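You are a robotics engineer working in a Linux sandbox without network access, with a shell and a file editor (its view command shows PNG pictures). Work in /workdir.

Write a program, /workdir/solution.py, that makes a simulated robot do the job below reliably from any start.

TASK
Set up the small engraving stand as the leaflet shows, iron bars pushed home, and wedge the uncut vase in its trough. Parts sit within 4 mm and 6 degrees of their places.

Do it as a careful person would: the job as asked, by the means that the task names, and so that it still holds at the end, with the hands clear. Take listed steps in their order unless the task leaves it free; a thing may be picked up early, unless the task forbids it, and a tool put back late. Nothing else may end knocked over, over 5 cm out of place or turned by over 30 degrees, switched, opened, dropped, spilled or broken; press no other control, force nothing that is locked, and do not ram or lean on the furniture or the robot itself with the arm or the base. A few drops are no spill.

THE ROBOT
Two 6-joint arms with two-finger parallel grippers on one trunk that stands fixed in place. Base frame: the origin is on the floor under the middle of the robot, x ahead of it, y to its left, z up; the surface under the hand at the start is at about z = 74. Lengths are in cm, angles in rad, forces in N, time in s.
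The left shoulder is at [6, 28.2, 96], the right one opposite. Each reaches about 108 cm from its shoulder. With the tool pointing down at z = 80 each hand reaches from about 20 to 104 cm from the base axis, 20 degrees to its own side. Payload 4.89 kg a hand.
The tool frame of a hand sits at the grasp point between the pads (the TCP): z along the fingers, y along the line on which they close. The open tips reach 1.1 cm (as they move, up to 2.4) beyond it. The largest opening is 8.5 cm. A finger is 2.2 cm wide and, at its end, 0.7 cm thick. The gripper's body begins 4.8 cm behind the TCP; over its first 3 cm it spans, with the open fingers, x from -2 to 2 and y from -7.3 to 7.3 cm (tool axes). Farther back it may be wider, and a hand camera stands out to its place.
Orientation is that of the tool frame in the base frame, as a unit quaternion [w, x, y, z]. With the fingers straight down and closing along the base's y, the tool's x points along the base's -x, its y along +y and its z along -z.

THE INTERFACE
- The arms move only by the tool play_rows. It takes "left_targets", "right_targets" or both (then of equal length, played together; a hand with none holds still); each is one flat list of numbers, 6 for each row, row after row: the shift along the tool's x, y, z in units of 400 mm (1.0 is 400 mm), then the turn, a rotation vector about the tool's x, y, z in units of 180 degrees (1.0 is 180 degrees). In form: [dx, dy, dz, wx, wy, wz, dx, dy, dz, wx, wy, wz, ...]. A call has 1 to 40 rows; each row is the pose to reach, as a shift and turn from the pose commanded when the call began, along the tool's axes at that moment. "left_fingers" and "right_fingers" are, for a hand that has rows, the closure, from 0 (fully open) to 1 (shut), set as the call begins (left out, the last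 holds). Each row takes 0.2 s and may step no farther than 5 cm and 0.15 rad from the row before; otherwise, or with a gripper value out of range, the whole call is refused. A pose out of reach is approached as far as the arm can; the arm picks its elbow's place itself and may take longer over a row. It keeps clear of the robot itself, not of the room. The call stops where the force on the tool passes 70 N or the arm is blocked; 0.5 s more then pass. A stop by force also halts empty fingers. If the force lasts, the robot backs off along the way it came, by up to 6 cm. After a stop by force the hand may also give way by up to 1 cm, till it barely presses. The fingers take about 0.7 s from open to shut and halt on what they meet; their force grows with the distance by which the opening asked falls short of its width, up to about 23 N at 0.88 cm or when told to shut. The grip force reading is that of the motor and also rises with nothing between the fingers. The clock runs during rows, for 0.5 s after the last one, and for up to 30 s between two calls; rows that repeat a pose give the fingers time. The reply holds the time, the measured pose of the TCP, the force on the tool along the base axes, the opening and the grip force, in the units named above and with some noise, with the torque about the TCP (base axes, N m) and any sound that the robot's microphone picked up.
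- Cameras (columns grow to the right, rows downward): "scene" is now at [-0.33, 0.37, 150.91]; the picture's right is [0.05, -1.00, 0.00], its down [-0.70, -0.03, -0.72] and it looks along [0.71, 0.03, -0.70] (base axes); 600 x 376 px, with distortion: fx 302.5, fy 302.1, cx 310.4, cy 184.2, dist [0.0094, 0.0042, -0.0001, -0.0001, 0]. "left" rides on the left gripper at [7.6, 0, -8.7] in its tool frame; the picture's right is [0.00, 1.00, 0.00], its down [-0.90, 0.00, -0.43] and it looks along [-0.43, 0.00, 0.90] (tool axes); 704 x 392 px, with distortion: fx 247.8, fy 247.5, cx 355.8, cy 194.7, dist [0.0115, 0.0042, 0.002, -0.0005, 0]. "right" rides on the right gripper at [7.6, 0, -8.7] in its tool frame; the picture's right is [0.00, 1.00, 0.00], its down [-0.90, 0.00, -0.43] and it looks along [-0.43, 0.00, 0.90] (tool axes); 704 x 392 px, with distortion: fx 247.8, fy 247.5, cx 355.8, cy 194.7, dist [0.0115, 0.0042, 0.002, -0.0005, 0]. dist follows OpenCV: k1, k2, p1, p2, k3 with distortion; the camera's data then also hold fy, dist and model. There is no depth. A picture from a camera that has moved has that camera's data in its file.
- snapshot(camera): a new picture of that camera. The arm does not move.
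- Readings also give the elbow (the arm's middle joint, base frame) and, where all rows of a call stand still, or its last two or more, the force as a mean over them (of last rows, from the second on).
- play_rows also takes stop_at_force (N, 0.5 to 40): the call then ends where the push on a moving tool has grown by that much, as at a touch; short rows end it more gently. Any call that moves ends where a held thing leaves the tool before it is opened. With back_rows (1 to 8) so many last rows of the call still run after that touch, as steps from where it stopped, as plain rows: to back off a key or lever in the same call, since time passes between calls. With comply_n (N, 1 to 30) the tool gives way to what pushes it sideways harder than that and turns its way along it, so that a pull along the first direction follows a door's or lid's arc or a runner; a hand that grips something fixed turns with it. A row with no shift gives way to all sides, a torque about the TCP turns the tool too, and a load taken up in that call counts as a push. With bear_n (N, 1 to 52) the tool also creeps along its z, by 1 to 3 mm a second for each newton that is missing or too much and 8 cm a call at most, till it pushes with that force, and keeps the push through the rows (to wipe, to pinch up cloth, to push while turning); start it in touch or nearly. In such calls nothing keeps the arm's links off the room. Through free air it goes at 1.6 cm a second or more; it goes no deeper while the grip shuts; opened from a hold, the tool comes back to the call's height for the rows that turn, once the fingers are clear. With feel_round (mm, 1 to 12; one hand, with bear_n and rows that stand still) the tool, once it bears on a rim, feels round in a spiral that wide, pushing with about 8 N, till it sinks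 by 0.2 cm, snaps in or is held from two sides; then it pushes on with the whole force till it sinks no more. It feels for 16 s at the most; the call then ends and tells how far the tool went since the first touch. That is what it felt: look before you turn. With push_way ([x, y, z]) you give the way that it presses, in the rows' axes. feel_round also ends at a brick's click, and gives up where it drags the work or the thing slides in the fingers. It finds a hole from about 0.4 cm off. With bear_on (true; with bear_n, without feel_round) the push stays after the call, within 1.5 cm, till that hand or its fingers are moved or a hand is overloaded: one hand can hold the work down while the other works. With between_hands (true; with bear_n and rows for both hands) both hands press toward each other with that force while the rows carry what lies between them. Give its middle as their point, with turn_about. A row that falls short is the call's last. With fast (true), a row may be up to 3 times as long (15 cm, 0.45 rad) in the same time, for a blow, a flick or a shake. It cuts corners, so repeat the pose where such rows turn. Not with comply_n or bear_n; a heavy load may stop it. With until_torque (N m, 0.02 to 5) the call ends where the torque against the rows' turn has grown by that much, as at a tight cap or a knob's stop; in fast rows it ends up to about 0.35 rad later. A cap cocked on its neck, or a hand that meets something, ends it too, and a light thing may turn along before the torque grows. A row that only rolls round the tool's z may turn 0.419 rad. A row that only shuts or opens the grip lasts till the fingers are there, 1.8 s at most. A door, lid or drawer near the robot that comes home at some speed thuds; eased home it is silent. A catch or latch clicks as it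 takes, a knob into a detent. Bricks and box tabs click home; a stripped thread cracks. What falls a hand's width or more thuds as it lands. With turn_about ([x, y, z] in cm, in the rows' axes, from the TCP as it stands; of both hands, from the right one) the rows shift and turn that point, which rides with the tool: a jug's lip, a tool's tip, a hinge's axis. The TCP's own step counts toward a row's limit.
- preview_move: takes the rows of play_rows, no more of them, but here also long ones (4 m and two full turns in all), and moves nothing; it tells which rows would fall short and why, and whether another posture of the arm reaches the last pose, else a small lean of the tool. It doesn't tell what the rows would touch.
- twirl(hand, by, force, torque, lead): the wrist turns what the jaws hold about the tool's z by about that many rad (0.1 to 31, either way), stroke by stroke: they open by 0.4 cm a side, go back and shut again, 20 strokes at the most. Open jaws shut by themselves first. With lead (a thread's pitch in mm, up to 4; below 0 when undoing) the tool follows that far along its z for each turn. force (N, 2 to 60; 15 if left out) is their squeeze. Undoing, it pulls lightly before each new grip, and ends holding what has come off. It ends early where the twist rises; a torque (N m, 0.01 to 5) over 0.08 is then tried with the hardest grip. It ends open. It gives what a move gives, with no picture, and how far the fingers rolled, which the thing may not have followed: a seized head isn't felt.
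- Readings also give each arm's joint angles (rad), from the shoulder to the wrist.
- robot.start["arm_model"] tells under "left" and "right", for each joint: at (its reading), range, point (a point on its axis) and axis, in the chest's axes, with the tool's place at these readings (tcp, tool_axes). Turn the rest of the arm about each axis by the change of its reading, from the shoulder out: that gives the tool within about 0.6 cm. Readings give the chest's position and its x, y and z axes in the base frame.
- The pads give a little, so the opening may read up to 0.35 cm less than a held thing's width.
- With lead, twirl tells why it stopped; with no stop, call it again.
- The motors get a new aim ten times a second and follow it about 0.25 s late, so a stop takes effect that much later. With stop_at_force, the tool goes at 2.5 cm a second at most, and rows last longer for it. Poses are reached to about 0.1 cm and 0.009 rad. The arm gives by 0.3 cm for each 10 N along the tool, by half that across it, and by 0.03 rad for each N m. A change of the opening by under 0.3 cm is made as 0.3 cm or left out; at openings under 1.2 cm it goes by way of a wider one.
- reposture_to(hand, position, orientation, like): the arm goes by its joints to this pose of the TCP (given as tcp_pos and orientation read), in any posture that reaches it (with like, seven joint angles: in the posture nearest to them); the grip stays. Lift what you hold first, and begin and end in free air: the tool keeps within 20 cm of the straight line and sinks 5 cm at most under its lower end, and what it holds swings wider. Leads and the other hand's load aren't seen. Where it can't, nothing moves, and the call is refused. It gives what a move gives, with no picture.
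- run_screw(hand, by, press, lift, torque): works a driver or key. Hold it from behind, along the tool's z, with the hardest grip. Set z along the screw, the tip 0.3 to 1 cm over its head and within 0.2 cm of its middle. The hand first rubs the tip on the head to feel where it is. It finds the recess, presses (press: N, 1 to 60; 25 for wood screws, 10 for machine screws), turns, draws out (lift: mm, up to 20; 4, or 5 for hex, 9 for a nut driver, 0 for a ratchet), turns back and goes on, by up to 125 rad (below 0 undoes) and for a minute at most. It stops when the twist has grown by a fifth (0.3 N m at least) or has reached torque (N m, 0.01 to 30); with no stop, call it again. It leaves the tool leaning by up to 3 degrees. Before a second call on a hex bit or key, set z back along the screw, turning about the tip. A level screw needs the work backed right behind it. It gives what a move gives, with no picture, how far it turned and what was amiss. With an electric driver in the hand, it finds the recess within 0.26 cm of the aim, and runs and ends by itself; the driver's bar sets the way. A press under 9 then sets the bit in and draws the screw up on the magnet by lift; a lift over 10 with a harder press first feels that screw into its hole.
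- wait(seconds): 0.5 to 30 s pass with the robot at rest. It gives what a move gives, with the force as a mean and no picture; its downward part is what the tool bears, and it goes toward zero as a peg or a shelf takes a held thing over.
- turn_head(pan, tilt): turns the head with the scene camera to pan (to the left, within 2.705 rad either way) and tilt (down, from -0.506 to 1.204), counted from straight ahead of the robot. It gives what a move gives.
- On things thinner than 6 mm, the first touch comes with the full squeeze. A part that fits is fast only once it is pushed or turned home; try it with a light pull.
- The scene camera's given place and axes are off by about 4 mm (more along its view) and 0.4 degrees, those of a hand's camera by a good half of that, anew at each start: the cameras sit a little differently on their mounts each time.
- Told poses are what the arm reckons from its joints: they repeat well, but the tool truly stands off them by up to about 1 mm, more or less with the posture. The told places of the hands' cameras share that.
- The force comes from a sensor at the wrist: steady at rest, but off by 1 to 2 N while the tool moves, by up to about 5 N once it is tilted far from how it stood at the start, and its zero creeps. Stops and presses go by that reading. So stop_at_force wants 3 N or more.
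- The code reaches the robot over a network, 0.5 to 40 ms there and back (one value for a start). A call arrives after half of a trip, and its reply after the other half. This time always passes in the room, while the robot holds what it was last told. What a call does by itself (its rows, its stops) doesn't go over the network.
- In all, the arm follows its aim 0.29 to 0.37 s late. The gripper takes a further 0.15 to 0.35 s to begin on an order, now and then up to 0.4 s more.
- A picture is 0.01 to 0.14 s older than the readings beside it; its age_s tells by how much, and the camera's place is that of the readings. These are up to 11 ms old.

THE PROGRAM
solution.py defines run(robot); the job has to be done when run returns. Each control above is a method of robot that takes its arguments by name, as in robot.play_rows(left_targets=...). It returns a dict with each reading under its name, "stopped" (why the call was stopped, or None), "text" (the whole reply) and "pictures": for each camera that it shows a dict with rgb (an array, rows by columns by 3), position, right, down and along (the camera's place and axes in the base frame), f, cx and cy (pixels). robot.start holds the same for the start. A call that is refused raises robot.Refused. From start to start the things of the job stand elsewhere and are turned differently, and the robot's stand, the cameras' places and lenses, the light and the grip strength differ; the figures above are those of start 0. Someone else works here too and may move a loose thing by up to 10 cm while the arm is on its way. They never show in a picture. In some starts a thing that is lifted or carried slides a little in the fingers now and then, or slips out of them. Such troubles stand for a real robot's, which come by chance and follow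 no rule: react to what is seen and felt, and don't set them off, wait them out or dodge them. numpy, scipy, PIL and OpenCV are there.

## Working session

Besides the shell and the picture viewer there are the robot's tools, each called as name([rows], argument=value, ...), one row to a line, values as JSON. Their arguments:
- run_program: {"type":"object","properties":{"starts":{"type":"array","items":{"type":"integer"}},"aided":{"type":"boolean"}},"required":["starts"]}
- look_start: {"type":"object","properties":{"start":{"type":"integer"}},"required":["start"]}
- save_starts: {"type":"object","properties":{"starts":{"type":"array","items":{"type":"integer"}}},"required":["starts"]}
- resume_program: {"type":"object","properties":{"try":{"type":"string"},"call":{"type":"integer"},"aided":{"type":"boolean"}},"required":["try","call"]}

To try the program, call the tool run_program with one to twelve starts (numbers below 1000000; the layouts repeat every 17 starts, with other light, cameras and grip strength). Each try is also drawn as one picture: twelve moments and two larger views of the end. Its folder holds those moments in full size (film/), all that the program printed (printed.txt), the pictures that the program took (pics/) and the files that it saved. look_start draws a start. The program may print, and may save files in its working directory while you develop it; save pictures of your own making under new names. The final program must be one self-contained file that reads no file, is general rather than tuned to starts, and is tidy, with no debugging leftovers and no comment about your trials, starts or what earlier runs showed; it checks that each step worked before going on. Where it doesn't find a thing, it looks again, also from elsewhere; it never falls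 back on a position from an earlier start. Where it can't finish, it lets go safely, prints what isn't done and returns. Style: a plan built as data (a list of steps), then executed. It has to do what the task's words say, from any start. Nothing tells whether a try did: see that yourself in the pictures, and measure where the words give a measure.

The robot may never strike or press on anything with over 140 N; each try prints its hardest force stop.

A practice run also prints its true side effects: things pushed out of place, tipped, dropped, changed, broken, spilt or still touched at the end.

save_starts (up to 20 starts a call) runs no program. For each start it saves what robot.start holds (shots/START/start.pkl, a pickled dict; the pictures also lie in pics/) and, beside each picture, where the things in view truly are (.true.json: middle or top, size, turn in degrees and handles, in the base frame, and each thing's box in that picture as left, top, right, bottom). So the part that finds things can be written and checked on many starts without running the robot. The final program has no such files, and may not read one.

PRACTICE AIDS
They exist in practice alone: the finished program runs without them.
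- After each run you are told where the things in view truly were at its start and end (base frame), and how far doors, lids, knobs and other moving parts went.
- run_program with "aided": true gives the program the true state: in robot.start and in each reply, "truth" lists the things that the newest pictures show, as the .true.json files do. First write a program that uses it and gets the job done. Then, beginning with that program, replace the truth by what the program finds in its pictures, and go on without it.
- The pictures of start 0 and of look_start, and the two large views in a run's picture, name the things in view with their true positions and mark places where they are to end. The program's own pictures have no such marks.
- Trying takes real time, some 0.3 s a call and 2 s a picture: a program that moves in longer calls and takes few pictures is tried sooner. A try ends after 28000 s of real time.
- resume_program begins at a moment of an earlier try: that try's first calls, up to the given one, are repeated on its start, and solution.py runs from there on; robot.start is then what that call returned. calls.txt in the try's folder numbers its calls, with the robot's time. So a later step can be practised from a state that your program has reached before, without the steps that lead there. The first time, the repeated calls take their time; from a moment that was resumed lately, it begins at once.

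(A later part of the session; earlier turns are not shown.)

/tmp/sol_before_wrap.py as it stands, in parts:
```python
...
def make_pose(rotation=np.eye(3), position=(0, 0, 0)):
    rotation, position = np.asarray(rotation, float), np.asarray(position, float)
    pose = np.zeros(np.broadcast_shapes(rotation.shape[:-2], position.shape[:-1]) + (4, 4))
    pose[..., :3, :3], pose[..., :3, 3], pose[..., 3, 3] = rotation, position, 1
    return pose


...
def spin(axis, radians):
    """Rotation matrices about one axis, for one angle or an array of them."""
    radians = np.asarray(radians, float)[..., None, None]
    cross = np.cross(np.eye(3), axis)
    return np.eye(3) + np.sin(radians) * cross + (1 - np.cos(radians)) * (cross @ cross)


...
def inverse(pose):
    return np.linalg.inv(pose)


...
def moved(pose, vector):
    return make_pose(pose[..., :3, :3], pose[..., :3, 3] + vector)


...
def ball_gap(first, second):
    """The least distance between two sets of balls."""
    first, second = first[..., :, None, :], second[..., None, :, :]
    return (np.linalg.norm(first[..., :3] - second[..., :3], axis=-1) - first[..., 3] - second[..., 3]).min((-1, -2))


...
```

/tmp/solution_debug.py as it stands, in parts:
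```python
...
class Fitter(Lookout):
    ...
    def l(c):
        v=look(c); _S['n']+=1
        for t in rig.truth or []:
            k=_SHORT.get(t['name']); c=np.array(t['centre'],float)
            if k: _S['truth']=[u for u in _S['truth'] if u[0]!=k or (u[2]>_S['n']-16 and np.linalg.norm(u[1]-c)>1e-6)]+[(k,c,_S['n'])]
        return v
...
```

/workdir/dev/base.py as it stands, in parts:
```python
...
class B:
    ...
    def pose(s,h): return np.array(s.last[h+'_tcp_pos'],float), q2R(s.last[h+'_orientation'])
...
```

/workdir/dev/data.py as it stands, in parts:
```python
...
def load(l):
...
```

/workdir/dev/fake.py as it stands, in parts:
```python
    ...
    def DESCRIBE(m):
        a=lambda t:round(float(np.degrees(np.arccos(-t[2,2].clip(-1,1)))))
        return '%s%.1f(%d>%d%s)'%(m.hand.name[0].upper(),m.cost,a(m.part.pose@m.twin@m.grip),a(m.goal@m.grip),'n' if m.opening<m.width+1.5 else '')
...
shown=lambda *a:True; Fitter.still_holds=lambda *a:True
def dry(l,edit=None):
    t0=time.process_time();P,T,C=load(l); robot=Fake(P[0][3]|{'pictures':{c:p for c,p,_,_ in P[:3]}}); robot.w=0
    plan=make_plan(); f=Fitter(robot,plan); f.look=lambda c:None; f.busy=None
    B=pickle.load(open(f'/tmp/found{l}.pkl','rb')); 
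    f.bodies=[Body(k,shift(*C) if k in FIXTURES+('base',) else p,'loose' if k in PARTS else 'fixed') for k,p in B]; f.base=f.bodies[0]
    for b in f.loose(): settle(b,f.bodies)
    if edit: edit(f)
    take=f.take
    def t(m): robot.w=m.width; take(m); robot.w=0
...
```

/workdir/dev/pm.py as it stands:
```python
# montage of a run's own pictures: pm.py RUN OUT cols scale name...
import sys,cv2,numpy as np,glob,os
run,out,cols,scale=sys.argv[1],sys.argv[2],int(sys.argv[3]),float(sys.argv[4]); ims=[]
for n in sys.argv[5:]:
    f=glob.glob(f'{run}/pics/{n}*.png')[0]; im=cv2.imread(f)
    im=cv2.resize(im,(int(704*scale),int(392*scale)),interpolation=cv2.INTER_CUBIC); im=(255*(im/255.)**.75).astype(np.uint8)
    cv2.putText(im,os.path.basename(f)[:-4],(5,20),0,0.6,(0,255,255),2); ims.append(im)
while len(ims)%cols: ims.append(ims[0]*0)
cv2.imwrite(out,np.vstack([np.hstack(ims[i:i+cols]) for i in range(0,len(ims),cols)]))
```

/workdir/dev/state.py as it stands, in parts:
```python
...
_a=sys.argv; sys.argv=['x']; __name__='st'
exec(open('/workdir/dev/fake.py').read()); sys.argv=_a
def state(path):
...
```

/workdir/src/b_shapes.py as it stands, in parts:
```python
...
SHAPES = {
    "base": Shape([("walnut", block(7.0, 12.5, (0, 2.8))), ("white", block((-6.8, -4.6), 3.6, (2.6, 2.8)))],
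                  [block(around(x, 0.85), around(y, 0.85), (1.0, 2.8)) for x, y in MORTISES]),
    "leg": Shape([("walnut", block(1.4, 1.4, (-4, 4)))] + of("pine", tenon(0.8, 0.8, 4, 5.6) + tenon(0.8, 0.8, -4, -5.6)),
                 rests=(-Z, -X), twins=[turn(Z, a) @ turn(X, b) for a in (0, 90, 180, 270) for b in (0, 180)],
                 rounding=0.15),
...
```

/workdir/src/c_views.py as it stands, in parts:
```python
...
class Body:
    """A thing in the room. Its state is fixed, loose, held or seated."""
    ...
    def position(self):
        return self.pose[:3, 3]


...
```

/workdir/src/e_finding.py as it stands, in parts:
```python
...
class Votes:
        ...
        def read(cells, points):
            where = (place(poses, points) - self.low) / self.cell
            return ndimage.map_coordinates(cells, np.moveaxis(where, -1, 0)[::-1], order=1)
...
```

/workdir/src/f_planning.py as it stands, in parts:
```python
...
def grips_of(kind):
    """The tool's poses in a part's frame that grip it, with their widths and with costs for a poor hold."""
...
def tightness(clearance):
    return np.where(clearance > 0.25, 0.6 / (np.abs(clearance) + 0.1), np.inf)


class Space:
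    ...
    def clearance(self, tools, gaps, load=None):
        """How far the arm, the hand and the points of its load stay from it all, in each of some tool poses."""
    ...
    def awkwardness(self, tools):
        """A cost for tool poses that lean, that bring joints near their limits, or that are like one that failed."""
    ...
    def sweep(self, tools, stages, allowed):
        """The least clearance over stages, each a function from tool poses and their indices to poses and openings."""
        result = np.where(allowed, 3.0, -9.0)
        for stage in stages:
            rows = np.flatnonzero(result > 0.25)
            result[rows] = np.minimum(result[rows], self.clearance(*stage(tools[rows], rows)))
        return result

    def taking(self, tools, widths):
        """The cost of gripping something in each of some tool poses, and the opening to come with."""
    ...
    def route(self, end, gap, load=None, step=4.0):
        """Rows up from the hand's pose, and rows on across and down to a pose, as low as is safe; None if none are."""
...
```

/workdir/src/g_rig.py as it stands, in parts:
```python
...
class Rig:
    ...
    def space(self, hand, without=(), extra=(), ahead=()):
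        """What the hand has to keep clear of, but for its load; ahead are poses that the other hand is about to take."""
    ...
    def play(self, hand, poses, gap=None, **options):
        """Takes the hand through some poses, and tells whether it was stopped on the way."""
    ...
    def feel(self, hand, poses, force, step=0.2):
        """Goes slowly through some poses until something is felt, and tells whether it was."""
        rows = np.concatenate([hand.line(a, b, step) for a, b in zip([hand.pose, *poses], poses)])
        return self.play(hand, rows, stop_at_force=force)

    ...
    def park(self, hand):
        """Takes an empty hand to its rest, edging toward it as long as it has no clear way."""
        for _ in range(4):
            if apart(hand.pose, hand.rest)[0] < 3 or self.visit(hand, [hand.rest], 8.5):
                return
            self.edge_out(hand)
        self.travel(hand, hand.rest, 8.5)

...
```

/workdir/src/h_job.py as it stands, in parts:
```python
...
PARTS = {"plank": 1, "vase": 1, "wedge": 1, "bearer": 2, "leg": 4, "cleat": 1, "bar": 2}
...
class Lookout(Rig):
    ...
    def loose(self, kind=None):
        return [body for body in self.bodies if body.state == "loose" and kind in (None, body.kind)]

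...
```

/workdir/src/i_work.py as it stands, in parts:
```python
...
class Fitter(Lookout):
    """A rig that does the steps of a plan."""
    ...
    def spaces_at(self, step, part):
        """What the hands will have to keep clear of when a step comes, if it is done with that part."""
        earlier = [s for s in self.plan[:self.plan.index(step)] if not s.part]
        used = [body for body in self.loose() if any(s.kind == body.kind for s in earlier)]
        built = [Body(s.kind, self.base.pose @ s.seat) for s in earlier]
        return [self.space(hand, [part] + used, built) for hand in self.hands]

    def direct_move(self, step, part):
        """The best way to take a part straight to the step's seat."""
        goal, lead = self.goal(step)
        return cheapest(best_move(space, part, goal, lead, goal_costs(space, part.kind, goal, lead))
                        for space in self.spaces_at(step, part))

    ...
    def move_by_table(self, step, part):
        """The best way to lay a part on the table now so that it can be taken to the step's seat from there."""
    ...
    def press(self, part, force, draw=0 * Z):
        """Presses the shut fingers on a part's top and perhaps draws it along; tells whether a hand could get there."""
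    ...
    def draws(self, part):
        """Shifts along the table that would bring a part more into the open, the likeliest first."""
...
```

View /workdir/pics/m102.png

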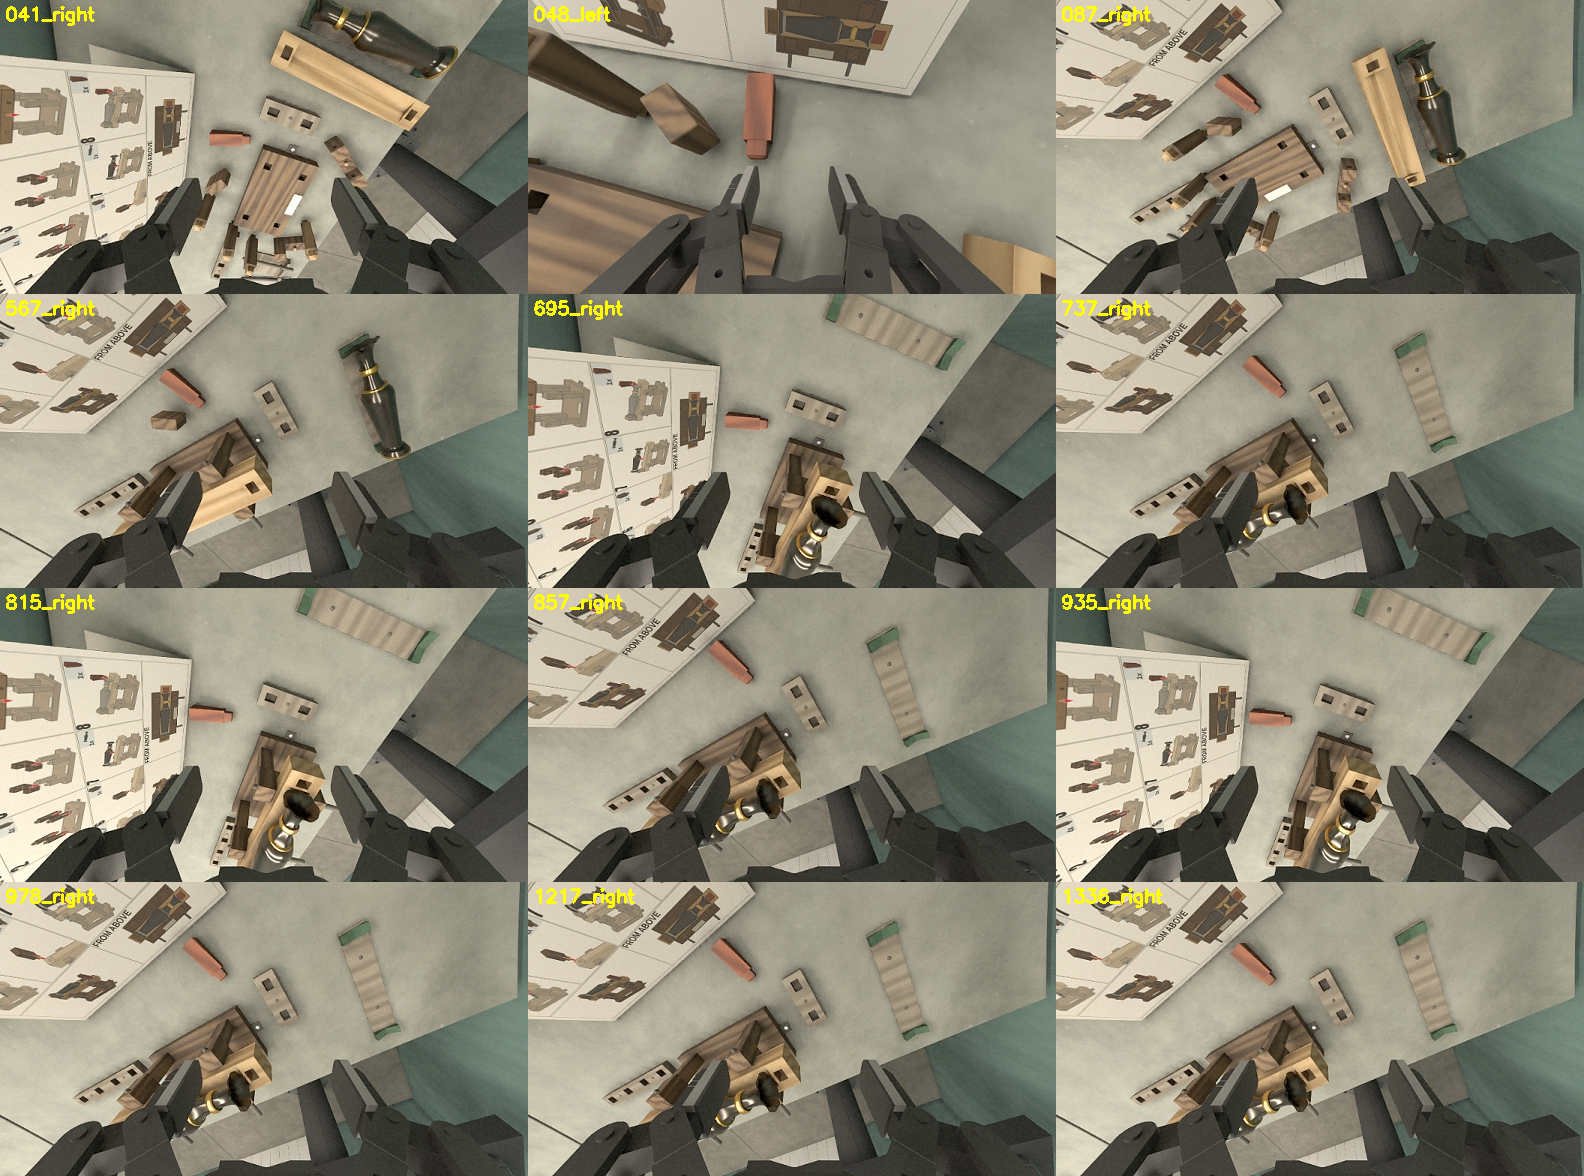

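```bash
cd /workdir && awk '$2>1690 && $2<2110 && $4=="play_rows"{printf "%s@%s ", $1,$2} $2>1690 && $2<2110 && $4=="snapshot"{printf "S "}' runs/026_start102/calls.txt; echo; cat dev/build.py dev/lib.py; cat src/g_rig.py | sed -n 1,60p; tail -40 src/i_work.py
```

```text
568@1718.1 569@1722.1 570@1723.2 571@1728.8 572@1730.9 573@1733.0 574@1737.9 575@1741.0 S 577@1743.7 S 579@1746.3 S 581@1749.1 S 583@1751.7 S 585@1755.8 S 587@1762.8 S 589@1765.4 S 591@1770.9 592@1773.8 S 594@1776.5 S 596@1779.1 S 598@1781.9 S 600@1786.0 S 602@1793.0 S 604@1795.6 S 606@1801.2 607@1837.6 608@1841.3 609@1842.4 610@1844.5 611@1846.6 612@1849.2 613@1854.0 614@1857.1 S 616@1859.7 S 618@1862.3 S 620@1865.1 S 622@1867.8 S 624@1871.8 S 626@1878.8 S 628@1882.0 S 630@1888.0 631@1891.0 S 633@1893.7 S 635@1896.5 S 637@1899.1 S 639@1901.9 S 641@1908.9 S 643@1912.1 S 645@1918.2 646@1954.5 647@1958.1 648@1959.3 649@1961.4 650@1963.5 651@1966.5 652@1971.2 653@1974.5 S 655@1977.1 S 657@1979.7 S 659@1982.5 S 661@1985.1 S 663@1989.5 S 665@1992.8 S 667@1996.4 S 669@2002.6 S 671@2005.6 S 673@2011.0 674@2014.2 S 676@2016.8 S 678@2019.5 S 680@2022.1 S 682@2028.1 S 684@2033.5 685@2069.8 686@2074.2 687@2075.3 688@2077.4 689@2079.5 690@2082.1 691@2087.0 692@2090.1 S 694@2092.7 S 696@2095.4 S 698@2098.2 S 700@2100.8 S 702@2104.8 S 
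import sys,glob,re
s=''.join(open(f).read() for f in sorted(glob.glob('/workdir/src/[a-y]_*.py')))
if 'final' in sys.argv: s=''.join(l for l in s.splitlines(True) if not l.rstrip().endswith('#D'))
else:
    s+='\n'+open('/workdir/dev/hooks.py').read()
    for f in sys.argv[1:]: s+='\n'+open(f).read()
open('/workdir/solution.py','w').write(s); compile(s,'solution.py','exec'); print(len(s.splitlines()),'lines')
import sys,glob,time;sys.path.insert(0,'/workdir/dev')
for _f in sorted(glob.glob('/workdir/src/[a-y]_*.py')): exec(compile(open(_f).read(),_f,'exec'))
from data import load,RUNS
from rect import tile
np.set_printoptions(suppress=True,precision=2,linewidth=200)
def tp(r,h):
    q=r[h+'_orientation']; return make_pose(Rotation.from_quat([*q[1:],q[0]]).as_matrix(),r[h+'_tcp_pos'])
BALL=unit(np.array([p for p in itertools.product((-1,0,1),repeat=3) if any(p)],float))*1.08
def mkview(c,p,r,A):
    hulls=[]
    for h in('left','right'):
        T=tp(r,h); hulls+=list(place(T,np.array(finger_blocks(r[h+'_finger_gap'])+PALM)))
        if h!=c:
            B=np.r_[np.c_[place(T,HAND_BALLS[:,:3]),HAND_BALLS[:,3]],A[h].balls(np.delete(r[h+'_joint angles'],2))]
            hulls+=[b[:3]+b[3]*BALL for b in B]
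    return View(A['cams'][c],p,hulls)
def views(l):
    P,T,C=load(l); A={h:Arm(h,P[0][3]) for h in('left','right')}
    A['cams']={c:Camera(c) for c in('left','right','scene')}
    V=[mkview(c,p,r,A) for c,p,t,r in P]; balance(V[4:],C); balance([V[3]],(72,0))
    return V,T,C
def draw(v,bodies,K=2,gamma=.7,box=None):
    im=cv2.resize((255*(v.rgb[:,:,::-1]/255.)**gamma).astype(np.uint8),None,fx=K,fy=K,interpolation=cv2.INTER_CUBIC)
    m=cv2.resize(v.clear.astype(np.uint8),None,fx=K,fy=K,interpolation=0)==0; im[m]=im[m]//2+np.uint8([60,0,0])
    for k,T in bodies:
        p,t,a,c=SHAPES[k].outline(place(inverse(T),v.eye[None])[0]); u,d=v.project(place(T,p))
        for x,cc in zip(((u+.5)*K-.5).clip(-9,9999),c): cv2.circle(im,np.round(x).astype(int).tolist(),1 if K>2 else 0,(0,255,255) if cc else (255,255,0),-1)
    return im
def truthbodies(T,C):
    B=[(k,shift(*C)) for k in('base','leg rack','small rack','tray','cradle')]
    for t in T:
        k=t['kind']
        if k in('leg','bearer','plank','cleat') and t['tilt']==0: 
            dy={'bearer':90 if 0 else 0}.get(k,0); B.append((k,shift(*t['centre'])@turn(Z,t['yaw']+dy)))
        if k=='vase': B.append((k,shift(*t['centre'])@turn(Y,90)))
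        if k=='leaflet': B.append((k,shift(*t['centre'][:2],74)@turn(Z,t['yaw']+90)))
        if k=='wedge': B.append((k,shift(*t['centre'])@turn(Z,t['yaw']+180)@turn(Y,-90)))
        if k=='bar': B.append((k,shift(*t['centre'])@turn(Z,t['yaw'])@turn(X,-90)))
    return B


# ---------------------------------------------------------------- driving the robot


class Dropped(Trouble):
    """A part has left the fingers."""


class Rig:
    """The robot with its two hands and three cameras, and the things known to be around it."""

    def __init__(self, robot):
        self.robot, self.head = robot, Camera("scene")
        self.hands = [Hand(name, robot.start) for name in ("left", "right")]
        self.base, self.bodies = None, []

    def other(self, hand):
        return self.hands[hand is self.hands[0]]

    def space(self, hand, without=(), extra=(), ahead=()):
        """What the hand has to keep clear of, but for its load; ahead are poses that the other hand is about to take."""
        bodies = [body for body in self.bodies if body is not hand.load and body not in without] + list(extra)
        blocks = [place(self.base.pose, FURNITURE) if self.base else CLUTTER[None] - 12 * Z]
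        blocks += [body.corners for body in bodies]
        blocks += [place(body.pose, LEAFLET_FOLD[None]) for body in bodies if body.kind == "leaflet"]
        other = self.other(hand)
        return Space(hand, np.concatenate(blocks), np.r_[other.bulk(), other.sweep(np.array([other.pose, *ahead]))])

    def play(self, hand, poses, gap=None, **options):
        """Takes the hand through some poses, and tells whether it was stopped on the way."""
        if gap is not None:
            options[f"{hand.name}_fingers"] = float(np.clip(1 - gap / 8.5, 0, 1))
        for i in range(0, len(poses), 40):
            rows = inverse(hand.pose) @ np.array(poses[i:i + 40])
            rows = np.c_[rows[:, :3, 3] / 40, Rotation.from_matrix(rows[:, :3, :3]).as_rotvec() / np.pi]
            try:
                reply = self.robot.play_rows(**{f"{hand.name}_targets": rows.ravel().tolist()}, **options)
            except self.robot.Refused as refusal:
                raise Trouble(f"a move was refused: {refusal}") from refusal
            for each in self.hands:
                each.read(reply)
            self.reply = reply  #D
            if reply["stopped"] and "as much as was asked" not in reply["stopped"]: LOG("stopped", hand.name, reply["stopped"], hand.pose[:3, 3], hand.force)  #D
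            if hand.load and (hand.gap < hand.width - 0.7 or "left the tool" in (reply["stopped"] or "")):
                LOG("DROP", hand.load.kind, hand.load.position - self.base.position, "gap", hand.gap, hand.width, reply["stopped"])  #D
                kind = hand.load.kind
                self.bodies.remove(hand.load)
                hand.load = None
                raise Dropped(f"the {kind} slipped out of the fingers")
            if reply["stopped"]:
                return True
        return False

    def fingers(self, hand, gap):
        self.play(hand, [hand.pose] * 4, gap)

    def arrive(self, hand, rows, **options):
        """Takes the hand through some rows and makes sure that it got to the last."""
        stopped = self.play(hand, [*rows, rows[-1]], **options)
        if step is None:
            self.survey()
            return all(map(self.done, self.plan))
        self.park_both()
        if not step.part:
            self.fit(step)
        elif step.slides:
            self.push_home(step)
            self.survey()
        else:
            any(self.press(upper.part, 12) for upper in self.plan if upper.part and step.name in (upper.name, *upper.on))
            self.survey()
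        for hand in self.hands:
            hand.attempt = None
        return False


def run(robot):
    plan = make_plan()
    fitter = Fitter(robot, plan)
    HOOK(fitter)  #D
    unsure, furthest, patience = True, 0, PATIENCE
    while patience > 0:
        try:
            if unsure:
                fitter.free_hands()
                fitter.survey()
                unsure = False
            if fitter.work():
                print("The stand is set up and the vase is wedged in its trough.")
                return
            patience -= 0.5
        except Exception as trouble:
            fitter.note(trouble)
            unsure, patience = not isinstance(trouble, Shifted), patience - 1
        if sum(map(fitter.done, plan)) > furthest:
            furthest, patience = furthest + 1, PATIENCE
    with contextlib.suppress(Trouble):
        fitter.free_hands()
    print("Not done:", ", ".join(step.name for step in plan if not fitter.done(step)) or "the last check")
```

```bash
cd /workdir && ls /tmp/found*.pkl 2>/dev/null | wc -l; cat > /tmp/t102.py <<'EOF'
import sys; sys.argv=['x','-q']; __name__='t'
exec(open('/workdir/dev/fake.py').read())
def edit(f):
    w=f.loose('wedge')[0]; print(w.position, w.pose[:3,:3].round(2)); 
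    w.pose=moved(make_pose(spin(Z,np.radians(-3))@w.pose[:3,:3],w.position),(94.1-w.position[0],-6-w.position[1],0))
    lf=[b for b in f.bodies if b.kind=='leaflet'][0]; print('leaflet',lf.position)
    for h in f.hands: f.park(h)
    st=f.steps['wedge']
    print('direct later',f.direct_move(st,w).cost)
    m=f.move_by_table(st,w); print('by table now',m.cost, m.hand and DESCRIBE(m))
    for without in ([],f.loose('cleat'),f.loose('cleat')+f.loose('leg')):
      for h in f.hands:
        sp=f.space(h,[w]+without); g,wd,c=grips_of('wedge'); t,_=sp.taking(w.pose@g,wd); print(h.name,np.isfinite(t).sum(),(t+c).min())
    for sp in f.spaces_at(st,w):
        t,_=sp.taking(w.pose@g,wd); print('later',sp.hand.name,np.isfinite(t).sum(),(t+c).min())
    raise SystemExit
dry(0,edit)
EOF
OMP_NUM_THREADS=1 python /tmp/t102.py
```

```text
17
[91.08 -6.73 75.4 ] [[ 0.    0.27  0.96]
 [-0.   -0.96  0.27]
 [ 1.   -0.   -0.  ]]
leaflet [109.36   4.31  74.  ]
direct later inf
by table now 11.334726223735116 L11.3(40>40)
left 4 4.30680697251392
right 18 2.360979907547259
left 4 4.30680697251392
right 18 2.360979907547259
left 11 4.3059337041048
right 18 2.360979907547259
later left 0 inf
later right 0 inf
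```

```bash
cd /workdir && ls -t dev | head -40; ls runs | grep -v "_start[0-9]*$" | head; ls -d runs/016* runs/019* runs/020* runs/021*; tail -45 runs/016*/solution.py | head -80; cat src/i_work.py | sed -n '/def press/,/def set_aside/p'
```

```text
pm.py
solution_025.py.txt
lint.py
dump.py
lib.py
fake.py
t_sight_sum.py
t_sight.py
state.py
x_drag.py
bars.py
hooks.py
ed.py
lg.sh
t_find.py
build.py
data.py
maps.py
dims.py
colours.pkl
cal.pkl
e8.py
e7.py
e6.py
e5.py
base2.py
e4.py
e3.py
kin.py
rect.py
mont.py
e2.py
e1.py
base.py
runs/016_start16
runs/016_start5
runs/019_start61
runs/020_start61
runs/021_start61
    def press(self, part, force, draw=0 * Z):
        """Presses the shut fingers on a part's top and perhaps draws it along; tells whether a hand could get there."""
        solid, tilts = solid_of([part]), np.array([0, 25, -25, 45, -45])
        columns = place(part.pose, part.shape.template[0][:40])[:, None] + np.arange(0, 25, 0.1)[:, None] * Z
        tops = columns[np.arange(len(columns)), (solid.distance(columns) > 0).argmax(1)]
        corners = make_pose(position=np.outer(1.1 * np.sign(tilts), X) - tip_reach(0) * Z)
        turns = turn(Z, np.arange(0, 360, 30))[:, None] @ turn(Y, tilts) @ POINTING_DOWN @ corners
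        tools = moved(turns.reshape(-1, 4, 4), tops[:, None]).reshape(-1, 4, 4)
        costs = np.repeat(0.5 * np.linalg.norm((tops - part.position)[:, :2], axis=1), len(tools) // len(tops))
        costs[solid.distance(place(tools, gripper_points(0))).min(1) < -0.15] = np.inf
        hand, tool = self.bring_fingertips(part, tools, costs, [2 * Z, draw / 2, draw, draw + 2 * Z])
        if hand:
            felt = self.feel(hand, [moved(tool, -2 * Z)], force, 0.15)
            LOG("   press", part.kind, felt, difference(hand.pose, tool)[:3], draw, hand.pose[2, 2], hand.force)  #D
            if felt and draw.any():
                self.glide(hand, moved(hand.pose, -0.15 * Z))
                LOG("   bearing", hand.force)  #D
                self.feel(hand, [moved(hand.pose, draw)], 15, 0.3)
                LOG("   drawn", difference(hand.pose, tool)[:3], hand.force)  #D
            self.glide(hand, moved(hand.pose, 2.5 * Z), 0.5)
        return hand is not None

    def draws(self, part):
        """Shifts along the table that would bring a part more into the open, the likeliest first."""
        others = [body for body in self.bodies if body is not part]
        ways = turn(Z, np.arange(0, 360, 30))[:, :3, 0]
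        if isinstance(part.shape, Lathed):
            ways = np.outer((1, -1), unit(part.pose[:3, 2] * (1, 1, 0)))
        points, solid = place(part.pose, part.shape.points), solid_of(others)
        tipping = np.ptp(points[:, 2]) / (np.ptp(points @ ways.T, axis=0) + 0.1)
        points = points + (ways[:, None] * np.arange(8)[:, None])[:, :, None]
        passing = solid_of([body for body in others if body.state != "loose"]).distance(points + 0.2 * Z).min(2)
        free = np.minimum.accumulate(passing, 1) > min(passing[0, 0], 0) - 0.1
        free &= (place(inverse(self.base.pose), points)[..., :2] > (-20, -60)).all((2, 3))
        room = solid.distance(points, 4).mean(2) + 0.5 * solid.distance(points + 12 * Z, 8).mean(2)
        room = np.where(free, room - 0.05 * points[..., 0].mean(2).clip(80), -np.inf)[:, 2:]
        merit = room.max(1) - 0.4 * tipping + self.chance.normal(0, 0.2, len(ways))
        return [ways[i] * (2 + room[i].argmax()) for i in np.argsort(-merit)[:6] if np.isfinite(merit[i])]

    def drag(self, parts):
        """Draws one of some parts that no grip suits out into the open, and looks where it has got to."""
        if not any(self.press(part, 4, draw) for part in parts for draw in self.draws(part)):
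            self.bodies = [body for body in self.bodies if body not in parts]
            raise Trouble(f"no grip on the {parts[0].kind} suits")
        self.survey()

    def set_aside(self, hand):tail: option used in invalid context -- 4
```

```bash
cd /workdir && cat dev/x_drag.py; cat dev/lg.sh; cat > dev/x_res.py <<'EOF'
# resume helper: take whatever is seated as done, and stop after a few rounds
_mp=make_plan
def make_plan():
    p=_mp()
    for s in p: s.begun=True
    return p
PATIENCE=2
EOF
python dev/build.py dev/x_res.py
```

```text
def run(robot):
    f=Fitter(robot,make_plan()); HOOK(f); f.survey()
    def after():
        h=min(f.hands,key=lambda h:h.pose[2,3]); f.visit(h,[moved(h.pose,9*Z)],8.5); f.look(h.camera)
        t=[np.array(t['centre']) for t in f.truth if _SHORT.get(t['name'])==part.kind]
        d=min((c-part.position for c in t),key=np.linalg.norm)
        print(part.kind,'z %.1f'%(part.position[2]-74),'moved',d.round(1)); part.pose=moved(part.pose,d); f.park_both()
    f.survey=after
    for kind in ('leg','cleat','wedge','bar','bearer','plank'):
        part=min(f.loose(kind),key=lambda b:b.position[2])
        if kind in('leg','cleat') and part.position[2]>77: continue
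        try: f.drag([part])
        except Trouble as e: print(kind,e); f.bodies.append(part); f.park_both()
#!/bin/bash
# compact log
grep -v '       v ' /workdir/runs/$1/log.txt | sed 's/np.float64//g; s/  */ /g; s/\[ /[/g; s/ \]/]/g; s/-0\. /0 /g; s/0\. /0 /g; s/-0\.\]/0]/g' | cut -c1-${2:-200}
2113 lines
```

resume_program(try="026_start102", call=606, aided=true)

```text
start 102: the program crashed; ended at 1801 s after 0 calls; force stops 0; side effects: none; picture: runs/027_start102/film.png
truly, at the start (base frame, cm): stand leg middle [91.7, 11.6, 79.6], turned -1.0 degrees; stand leg middle [63.7, 12.0, 79.6], turned 122.0 degrees; stand leg middle [83.0, 19.3, 79.6], turned 101.0 degrees; stand leg middle [76.2, 23.0, 79.6], turned 86.0 degrees; cross bearer middle [63.5, 20.3, 76.7], turned -63.0 degrees; cross bearer middle [64.2, -10.6, 76.7], turned 56.0 degrees; trough plank middle [72.5, -26.1, 76.1], turned -4.0 degrees; iron bar middle [65.1, 41.5, 74.7], turned -72.0 degrees; iron bar middle [67.9, 31.4, 76.0], turned -90.0 degrees; cleat middle [90.7, 3.4, 77.3], turned 145.0 degrees; uncut vase middle [72.5, -34.5, 77.9], turned -90.0 degrees; wedge middle [91.0, -6.8, 75.4], turned 15.0 degrees
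truly, at the end (base frame, cm): stand leg middle [81.0, -3.5, 80.8], turned 0.0 degrees; stand leg middle [81.0, 13.5, 80.8], turned 91.0 degrees; stand leg middle [72.0, 13.5, 80.8], turned -180.0 degrees; stand leg middle [72.0, -3.5, 80.8], turned 90.0 degrees; cross bearer middle [76.5, 13.5, 87.5], turned -89.0 degrees; cross bearer middle [76.5, -3.5, 87.5], turned 90.0 degrees; trough plank middle [76.5, 4.9, 89.3], turned 90.0 degrees; iron bar middle [74.5, -3.6, 88.8], turned -90.0 degrees; iron bar middle [74.5, 13.4, 88.8], turned -89.0 degrees; cleat middle [76.5, 18.5, 92.9], turned 90.0 degrees; uncut vase middle [76.5, 5.1, 93.6], turned 180.0 degrees; wedge middle [94.0, -8.8, 75.4], turned 12.0 degrees
Traceback (most recent call last):
  File "solution.py", line 2051, in run
    fitter = Fitter(robot, plan)
  File "solution.py", line 1690, in __init__
    super().__init__(robot, plan)
    ~~~~~~~~~~~~~~~~^^^^^^^^^^^^^
  File "solution.py", line 1498, in __init__
    super().__init__(robot)
    ~~~~~~~~~~~~~~~~^^^^^^^
  File "solution.py", line 1317, in __init__
    self.hands = [Hand(name, robot.start) for name in ("left", "right")]
                  ~~~~^^^^^^^^^^^^^^^^^^^
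  File "solution.py", line 826, in __init__
    self.camera_place = inverse(self.pose) @ camera_pose(start["pictures"][name])
                                                         ~~~~~~~~~~~~~~~~~^^^^^^
KeyError: 'left'
```

```bash
cd /workdir
cat > dev/x_res.py <<'EOF'
# resume helper: take whatever is seated as done, and stop after a few rounds
_mp=make_plan
def make_plan():
    p=_mp()
    for s in p: s.begun=True
    return p
_run=run
def run(robot):
    robot.start['pictures']={c:robot.snapshot(camera=c)['pictures'][c] for c in('left','right','scene')}
    _run(robot)
EOF
cat > /tmp/t102.py <<'EOF'
import sys; sys.argv=['x','-q']; __name__='t'
exec(open('/workdir/dev/fake.py').read())
def built(f,but):
    f.bodies=[b for b in f.bodies if b.state=='fixed' or b.kind in but]
    for s in f.plan:
        if s.kind in but: break
        s.part=Body(s.kind,f.base.pose@s.seat,'seated'); f.bodies.append(s.part)
def edit(f):
    built(f,['wedge']); w=f.loose('wedge')[0]
    for h in f.hands: f.park(h)
    w0=make_pose(spin(Z,np.radians(-3))@w.pose[:3,:3],(94.1,-6,75.4)); g,wd,c=grips_of('wedge')
    print('    ',np.arange(-2,-30,-2))
    for x in (96,94,92,90,88):
        print(x,np.array([min((sp.taking(make_pose(w0[:3,:3],(x,y,75.4))@g,wd)[0]+c).min() for sp in [f.space(h,[w]) for h in f.hands]) for y in np.arange(-2,-30,-2)]).round(1))
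    w.pose=w0
    def bf(part,tools,costs,offsets):
        out=[]
        for hand in f.hands:
            space=f.space(hand,[part]); totals=costs+space.awkwardness(tools)
            stages=[lambda poses,_,offset=offset:(moved(poses,offset),0) for offset in [0*Z,*offsets]]
            totals+=tightness(space.sweep(tools,stages,totals<np.inf)); out.append((np.isfinite(totals).sum(),totals.min().round(1)))
        print('  ',offsets[2].round(1),out); return None,None
    f.bring_fingertips=bf
    for d in f.draws(w): f.press(w,4,d)
    print('fixed');
    for d in ((0,-3,0),(0,-7,0),(0,-12,0),(-2,-10,0),(0,-16,0)): f.press(w,4,np.array(d,float))
    raise SystemExit
dry(0,edit)
EOF
time OMP_NUM_THREADS=1 python /tmp/t102.py
```

```text
     [ -2  -4  -6  -8 -10 -12 -14 -16 -18 -20 -22 -24 -26 -28]
96 [inf inf inf inf inf 3.7 2.2 2.2 2.1 2.1 2.1 2.1 2.  2. ]
94 [inf inf inf inf inf 2.6 2.1 2.1 2.  2.  2.  2.  2.  2. ]
92 [inf inf inf inf inf 3.3 2.  2.  2.  1.9 1.9 1.9 1.9 1.9]
90 [inf inf inf inf inf inf 1.9 1.9 1.9 1.9 1.9 1.9 1.8 1.8]
88 [inf inf inf inf inf inf 1.9 1.9 1.8 1.8 1.8 1.7 1.7 1.7]
   [-1.7 -1.   0. ] [(np.int64(0), np.float64(inf)), (np.int64(214), np.float64(1.1))]
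   [-2.  0.  0.] [(np.int64(0), np.float64(inf)), (np.int64(206), np.float64(1.3))]
   [-1.7  1.   0. ] [(np.int64(0), np.float64(inf)), (np.int64(182), np.float64(1.5))]
   [-1.5 -2.6  0. ] [(np.int64(0), np.float64(inf)), (np.int64(222), np.float64(1.1))]
   [-1.   1.7  0. ] [(np.int64(0), np.float64(inf)), (np.int64(170), np.float64(1.6))]
   [0. 2. 0.] [(np.int64(0), np.float64(inf)), (np.int64(160), np.float64(1.6))]
fixed
   [ 0. -3.  0.] [(np.int64(0), np.float64(inf)), (np.int64(224), np.float64(1.1))]
   [ 0. -7.  0.] [(np.int64(0), np.float64(inf)), (np.int64(224), np.float64(1.1))]
   [  0. -12.   0.] [(np.int64(0), np.float64(inf)), (np.int64(223), np.float64(1.1))]
   [ -2. -10.   0.] [(np.int64(0), np.float64(inf)), (np.int64(220), np.float64(1.1))]
   [  0. -16.   0.] [(np.int64(0), np.float64(inf)), (np.int64(221), np.float64(1.1))]
real	0m9.801s
user	0m9.158s
sys	0m0.517s
```

```bash
cd /workdir && cat >> dev/fake.py <<'EOF'
EOF
python - <<'EOF'
s=open('/workdir/dev/fake.py').read()
s=s.replace("def dry(l,edit=None):","""def built(f,but):
    f.bodies=[b for b in f.bodies if b.state=='fixed' or b.kind in but]
    for s in f.plan:
        if s.kind in but: break
        s.part=Body(s.kind,f.base.pose@s.seat,'seated'); f.bodies.append(s.part)
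def dry(l,edit=None):""")
open('/workdir/dev/fake.py','w').write(s)
EOF
cat > /tmp/t99.py <<'EOF'
import sys; sys.argv=['x','-q']; __name__='t'
exec(open('/workdir/dev/fake.py').read())
def edit(f):
    built(f,['cleat','vase','wedge']); play=f.play
    def p(hand,poses,*a,**k):
        if hand.load and len(poses)>5 and 'stop_at_force' not in k:
            L=np.array(poses)@inverse(hand.grip); print('\n',hand.load.kind,(L[:,:3,3]-f.base.position).round(0).tolist())
        return play(hand,poses,*a,**k)
    f.play=p
dry(14,edit)
for k in PARTS: print(k,len(grips_of(k)[0]),len(SHAPES[k].twins))
EOF
OMP_NUM_THREADS=1 python /tmp/t99.py
cat > /tmp/x106.py <<'EOF'
def run(robot):
    robot.start['pictures']={c:robot.snapshot(camera=c)['pictures'][c] for c in('left','right','scene')}
    f=Fitter(robot,make_plan()); l,r=f.hands
    def show(tag):
        a,b=l.sweep(l.pose[None]),r.sweep(r.pose[None])
        d=np.linalg.norm(a[:,None,:3]-b[None,:,:3],axis=-1)-a[:,None,3]-b[None,:,3]; i,j=np.unravel_index(d.argmin(),d.shape)
        print(tag,l.pose[:3,3],r.pose[:3,3],'gap %.1f'%d.min(),i,j,a[i],b[j],l.angles,r.angles)
    show('start'); print(l.pose, r.pose)
    for k in range(2):
        way=f.route(l,l.rest,8.5)
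        for rows in way:
            if len(rows):
                print('rows',rows[:,:3,3].round(0).tolist(), f.space(l).clearance(rows,8.5).round(1), np.array([ball_gap(l.sweep(p[None]),r.sweep(r.pose[None])) for p in rows]).round(1))
                f.play(l,[*rows,rows[-1]]); print(f.reply['text'][:400]); show('after')
EOF
python dev/build.py /tmp/x106.py
```

```text
14: cle by table wedge L11.6(10>10n) 
 wedge [[-11.0, -16.0, 3.0], [-11.0, -16.0, 5.0], [-11.0, -16.0, 7.0], [-11.0, -16.0, 9.0], [-11.0, -16.0, 11.0], [-11.0, -16.0, 13.0], [-11.0, -16.0, 15.0], [-11.0, -16.0, 17.0], [-11.0, -16.0, 19.0], [-11.0, -16.0, 21.0], [-11.0, -16.0, 23.0], [-11.0, -16.0, 23.0]]

 wedge [[-10.0, -13.0, 23.0], [-10.0, -10.0, 23.0], [-9.0, -7.0, 23.0], [-9.0, -4.0, 23.0], [-8.0, -1.0, 23.0], [-8.0, 2.0, 22.0], [-8.0, 5.0, 22.0], [-7.0, 8.0, 22.0], [-7.0, 11.0, 22.0], [-6.0, 14.0, 22.0], [-6.0, 17.0, 22.0], [-6.0, 19.0, 22.0], [-5.0, 22.0, 21.0], [-5.0, 25.0, 21.0], [-4.0, 28.0, 21.0], [-4.0, 31.0, 21.0], [-3.0, 34.0, 21.0], [-3.0, 37.0, 21.0], [-3.0, 40.0, 21.0], [-2.0, 43.0, 20.0], [-2.0, 46.0, 20.0], [-1.0, 49.0, 20.0], [-1.0, 52.0, 20.0], [-1.0, 52.0, 20.0], [-1.0, 52.0, 20.0], [-1.0, 52.0, 18.0], [-1.0, 52.0, 16.0], [-1.0, 52.0, 14.0], [-1.0, 52.0, 12.0], [-1.0, 52.0, 10.0], [-1.0, 52.0, 8.0], [-1.0, 52.0, 6.0], [-1.0, 52.0, 4.0], [-1.0, 52.0, 4.0]]
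NOWATCH cle R1.6(10>10) 
 cleat [[-17.0, -20.0, 5.0], [-17.0, -20.0, 7.0], [-17.0, -20.0, 9.0], [-17.0, -20.0, 11.0], [-17.0, -20.0, 13.0], [-17.0, -20.0, 15.0], [-17.0, -20.0, 17.0], [-17.0, -20.0, 19.0], [-17.0, -20.0, 21.0], [-17.0, -20.0, 21.0]]

 cleat [[-15.0, -17.0, 22.0], [-14.0, -15.0, 22.0], [-13.0, -12.0, 22.0], [-11.0, -10.0, 22.0], [-10.0, -7.0, 22.0], [-9.0, -5.0, 23.0], [-8.0, -2.0, 23.0], [-6.0, 1.0, 23.0], [-5.0, 3.0, 23.0], [-4.0, 6.0, 24.0], [-3.0, 8.0, 24.0], [-1.0, 11.0, 24.0], [0.0, 14.0, 24.0], [0.0, 14.0, 24.0], [0.0, 14.0, 24.0], [0.0, 14.0, 22.0], [0.0, 14.0, 22.0]]
vas R1.9(1>2) 
 vase [[-4.0, -39.0, 6.0], [-4.0, -39.0, 8.0], [-4.0, -39.0, 10.0], [-4.0, -39.0, 12.0], [-4.0, -39.0, 14.0], [-4.0, -39.0, 16.0], [-4.0, -39.0, 18.0], [-4.0, -39.0, 18.0]]

 vase [[-4.0, -37.0, 19.0], [-3.0, -34.0, 19.0], [-3.0, -32.0, 20.0], [-2.0, -29.0, 21.0], [-2.0, -27.0, 22.0], [-2.0, -24.0, 22.0], [-2.0, -22.0, 23.0], [-1.0, -19.0, 24.0], [-1.0, -17.0, 25.0], [-1.0, -14.0, 25.0], [-1.0, -11.0, 26.0], [-1.0, -9.0, 27.0], [-0.0, -6.0, 28.0], [-0.0, -3.0, 28.0], [0.0, -1.0, 29.0], [0.0, -1.0, 29.0], [0.0, -1.0, 29.0], [0.0, -1.0, 27.0], [0.0, -1.0, 27.0]]
wed L6.2(40>50) 
 wedge [[-1.0, 52.0, 3.0], [-1.0, 52.0, 5.0], [-1.0, 52.0, 7.0], [-1.0, 52.0, 9.0], [-1.0, 52.0, 11.0], [-1.0, 52.0, 13.0], [-1.0, 52.0, 15.0], [-1.0, 52.0, 15.0]]

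 wedge [[-1.0, 49.0, 16.0], [-0.0, 47.0, 17.0], [0.0, 44.0, 18.0], [1.0, 41.0, 19.0], [1.0, 39.0, 20.0], [1.0, 36.0, 20.0], [2.0, 33.0, 21.0], [2.0, 31.0, 22.0], [2.0, 28.0, 23.0], [2.0, 26.0, 24.0], [2.0, 23.0, 24.0], [3.0, 21.0, 25.0], [3.0, 18.0, 26.0], [3.0, 16.0, 27.0], [3.0, 13.0, 27.0], [3.0, 11.0, 28.0], [2.0, 8.0, 29.0], [2.0, 5.0, 30.0], [2.0, 3.0, 31.0], [2.0, -0.0, 31.0], [1.0, -3.0, 32.0], [1.0, -6.0, 33.0], [1.0, -9.0, 34.0], [0.0, -12.0, 35.0], [0.0, -14.0, 36.0], [0.0, -14.0, 36.0], [0.0, -14.0, 36.0], [0.0, -14.0, 34.0], [0.0, -14.0, 32.0], [0.0, -14.0, 30.0], [0.0, -14.0, 28.0], [0.0, -14.0, 26.0], [0.0, -14.0, 24.0], [0.0, -14.0, 24.0]]
  cpu 31
plank 452 2
vase 166 24
wedge 1408 1
bearer 974 2
leg 1464 8
cleat 1128 2
bar 1144 24
2120 lines
```

resume_program(try="026_start106", call=344, aided=true)

```text
start 106: the program ran to its end; ended at 820 s after 7 calls; force stops 0; side effects: none; picture: runs/028_start106/film.png
truly, at the start (base frame, cm): stand leg middle [47.9, 15.2, 79.6], turned 179.0 degrees; stand leg middle [73.5, 18.5, 79.6], turned -56.0 degrees; stand leg middle [58.8, 52.5, 79.6], turned 13.0 degrees; stand leg middle [54.2, 35.7, 80.1], turned 48.0 degrees; cross bearer middle [75.2, -2.4, 76.7], turned -36.0 degrees; cross bearer middle [48.5, -0.4, 76.7], turned -4.0 degrees; trough plank middle [65.7, -24.1, 76.1], turned 9.0 degrees; iron bar middle [42.6, 8.5, 74.7], turned 174.0 degrees; iron bar middle [42.6, 37.7, 74.7], turned 16.0 degrees; cleat middle [51.2, -45.2, 77.3], turned 40.0 degrees; uncut vase middle [57.5, -34.5, 77.9], turned -90.0 degrees; wedge middle [44.2, -20.0, 75.4], turned -63.0 degrees
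truly, at the end (base frame, cm): stand leg middle [57.0, 13.6, 80.8], turned -180.0 degrees; stand leg middle [66.0, 13.5, 80.8], turned -90.0 degrees; stand leg middle [66.0, -3.4, 80.8], turned 1.0 degrees; cross bearer middle [52.4, 50.8, 80.2], turned -91.0 degrees; cross bearer middle [61.5, 13.5, 87.5], turned -90.0 degrees; trough plank middle [65.7, -24.1, 76.1], turned 9.0 degrees; iron bar middle [42.6, 8.5, 74.7], turned 174.0 degrees; iron bar middle [76.5, 39.0, 74.7], turned -150.0 degrees; cleat middle [51.2, -45.2, 77.3], turned 40.0 degrees; uncut vase middle [57.5, -34.5, 77.9], turned -90.0 degrees; wedge middle [44.2, -20.0, 75.4], turned -63.0 degrees
 ] [ 39.72  36.78 112.79   6.5 ] [-0.5  -0.54  1.73  1.19  1.57 -0.49] [1.01 1.05 0.72 2.14 1.86 1.16]
rows [[34.0, 42.0, 124.0], [34.0, 42.0, 124.0], [34.0, 42.0, 124.0], [34.0, 42.0, 122.0], [34.0, 42.0, 120.0], [34.0, 42.0, 118.0], [34.0, 42.0, 116.0], [34.0, 42.0, 114.0]] [ 3.   3.   3.   1.7  0.1 -1.3 -2.4 -3.1] [ 3.4  3.4  3.4  1.7  0.1 -1.3 -2.4 -3.1]
time: 816.7
left_tcp_pos: [34.02, 42.04, 118.37]
left_orientation: [-0.002, 0.002, 1.0, 0.001]
left_ft_force: [0.7, -0.9, -0.4]
left_wrist_torque: [0.16, 0.11, -0.02]
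left_finger_gap: 8.53
left_grasp_force: 0.2
left_joint angles: [-0.496, -0.571, 0.0, 1.862, 1.29, 1.574, -0.501]
left_elbow: [-13.89, 30.41, 131.7]
left hand out of reach, approached as far as the arm can: row 6 (row 6: the arm would
after [ 34.02  42.04 118.37] [49.99 40.06 91.13] gap -1.0 26 17 [ 34.01  39.54 118.37   3.  ] [ 39.77  36.77 112.81   6.5 ] [-0.5  -0.57  1.86  1.29  1.57 -0.5 ] [1.01 1.05 0.72 2.14 1.86 1.16]
rows [[34.0, 42.0, 120.0], [34.0, 42.0, 122.0], [34.0, 42.0, 124.0]] [0.4 2.  3. ] [0.4 2.  3.7]
time: 818.2
left_tcp_pos: [33.99, 42.02, 124.37]
left_orientation: [-0.002, 0.002, 1.0, 0.002]
left_ft_force: [0.3, -0.5, -1.3]
left_wrist_torque: [0.1, 0.03, -0.03]
left_finger_gap: 8.53
left_grasp_force: 0.1
left_joint angles: [-0.496, -0.524, 0.0, 1.679, 1.155, 1.574, -0.499]
left_elbow: [-12.3, 31.3, 132.79]
right_tcp_pos: [49.99, 40.06, 91.14]
right_orientation: [0.21, 0.097, 0.969, 0.091]
ri
after [ 33.99  42.02 124.37] [49.99 40.06 91.14] gap 3.7 26 17 [ 33.98  39.52 124.36   3.  ] [ 39.72  36.78 112.8    6.5 ] [-0.5  -0.52  1.68  1.16  1.57 -0.5 ] [1.01 1.05 0.72 2.14 1.86 1.16]
rows [[34.0, 42.0, 124.0], [34.0, 42.0, 124.0], [34.0, 42.0, 124.0], [34.0, 42.0, 122.0], [34.0, 42.0, 120.0], [34.0, 42.0, 118.0], [34.0, 42.0, 116.0], [34.0, 42.0, 114.0]] [ 3.   3.   3.   1.7  0.1 -1.3 -2.4 -3.1] [ 3.4  3.4  3.4  1.7  0.1 -1.3 -2.4 -3.1]
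time: 820.0
left_tcp_pos: [34.03, 41.97, 118.37]
left_orientation: [-0.002, 0.002, 1.0, -0.003]
left_ft_force: [1.2, 0.0, -0.1]
left_wrist_torque: [0.03, 0.17, -0.01]
left_finger_gap: 8.53
left_grasp_force: 0.1
left_joint angles: [-0.501, -0.571, 0.0, 1.861, 1.285, 1.567, -0.504]
left_elbow: [-13.81, 30.37, 131.79]
left hand out of reach, approached as far as the arm can: row 6 (row 6: the arm wou
after [ 34.03  41.97 118.37] [49.98 40.06 91.14] gap -1.1 26 17 [ 34.02  39.47 118.39   3.  ] [ 39.71  36.78 112.8    6.5 ] [-0.5  -0.57  1.86  1.28  1.57 -0.5 ] [1.01 1.05 0.72 2.14 1.86 1.16]
```

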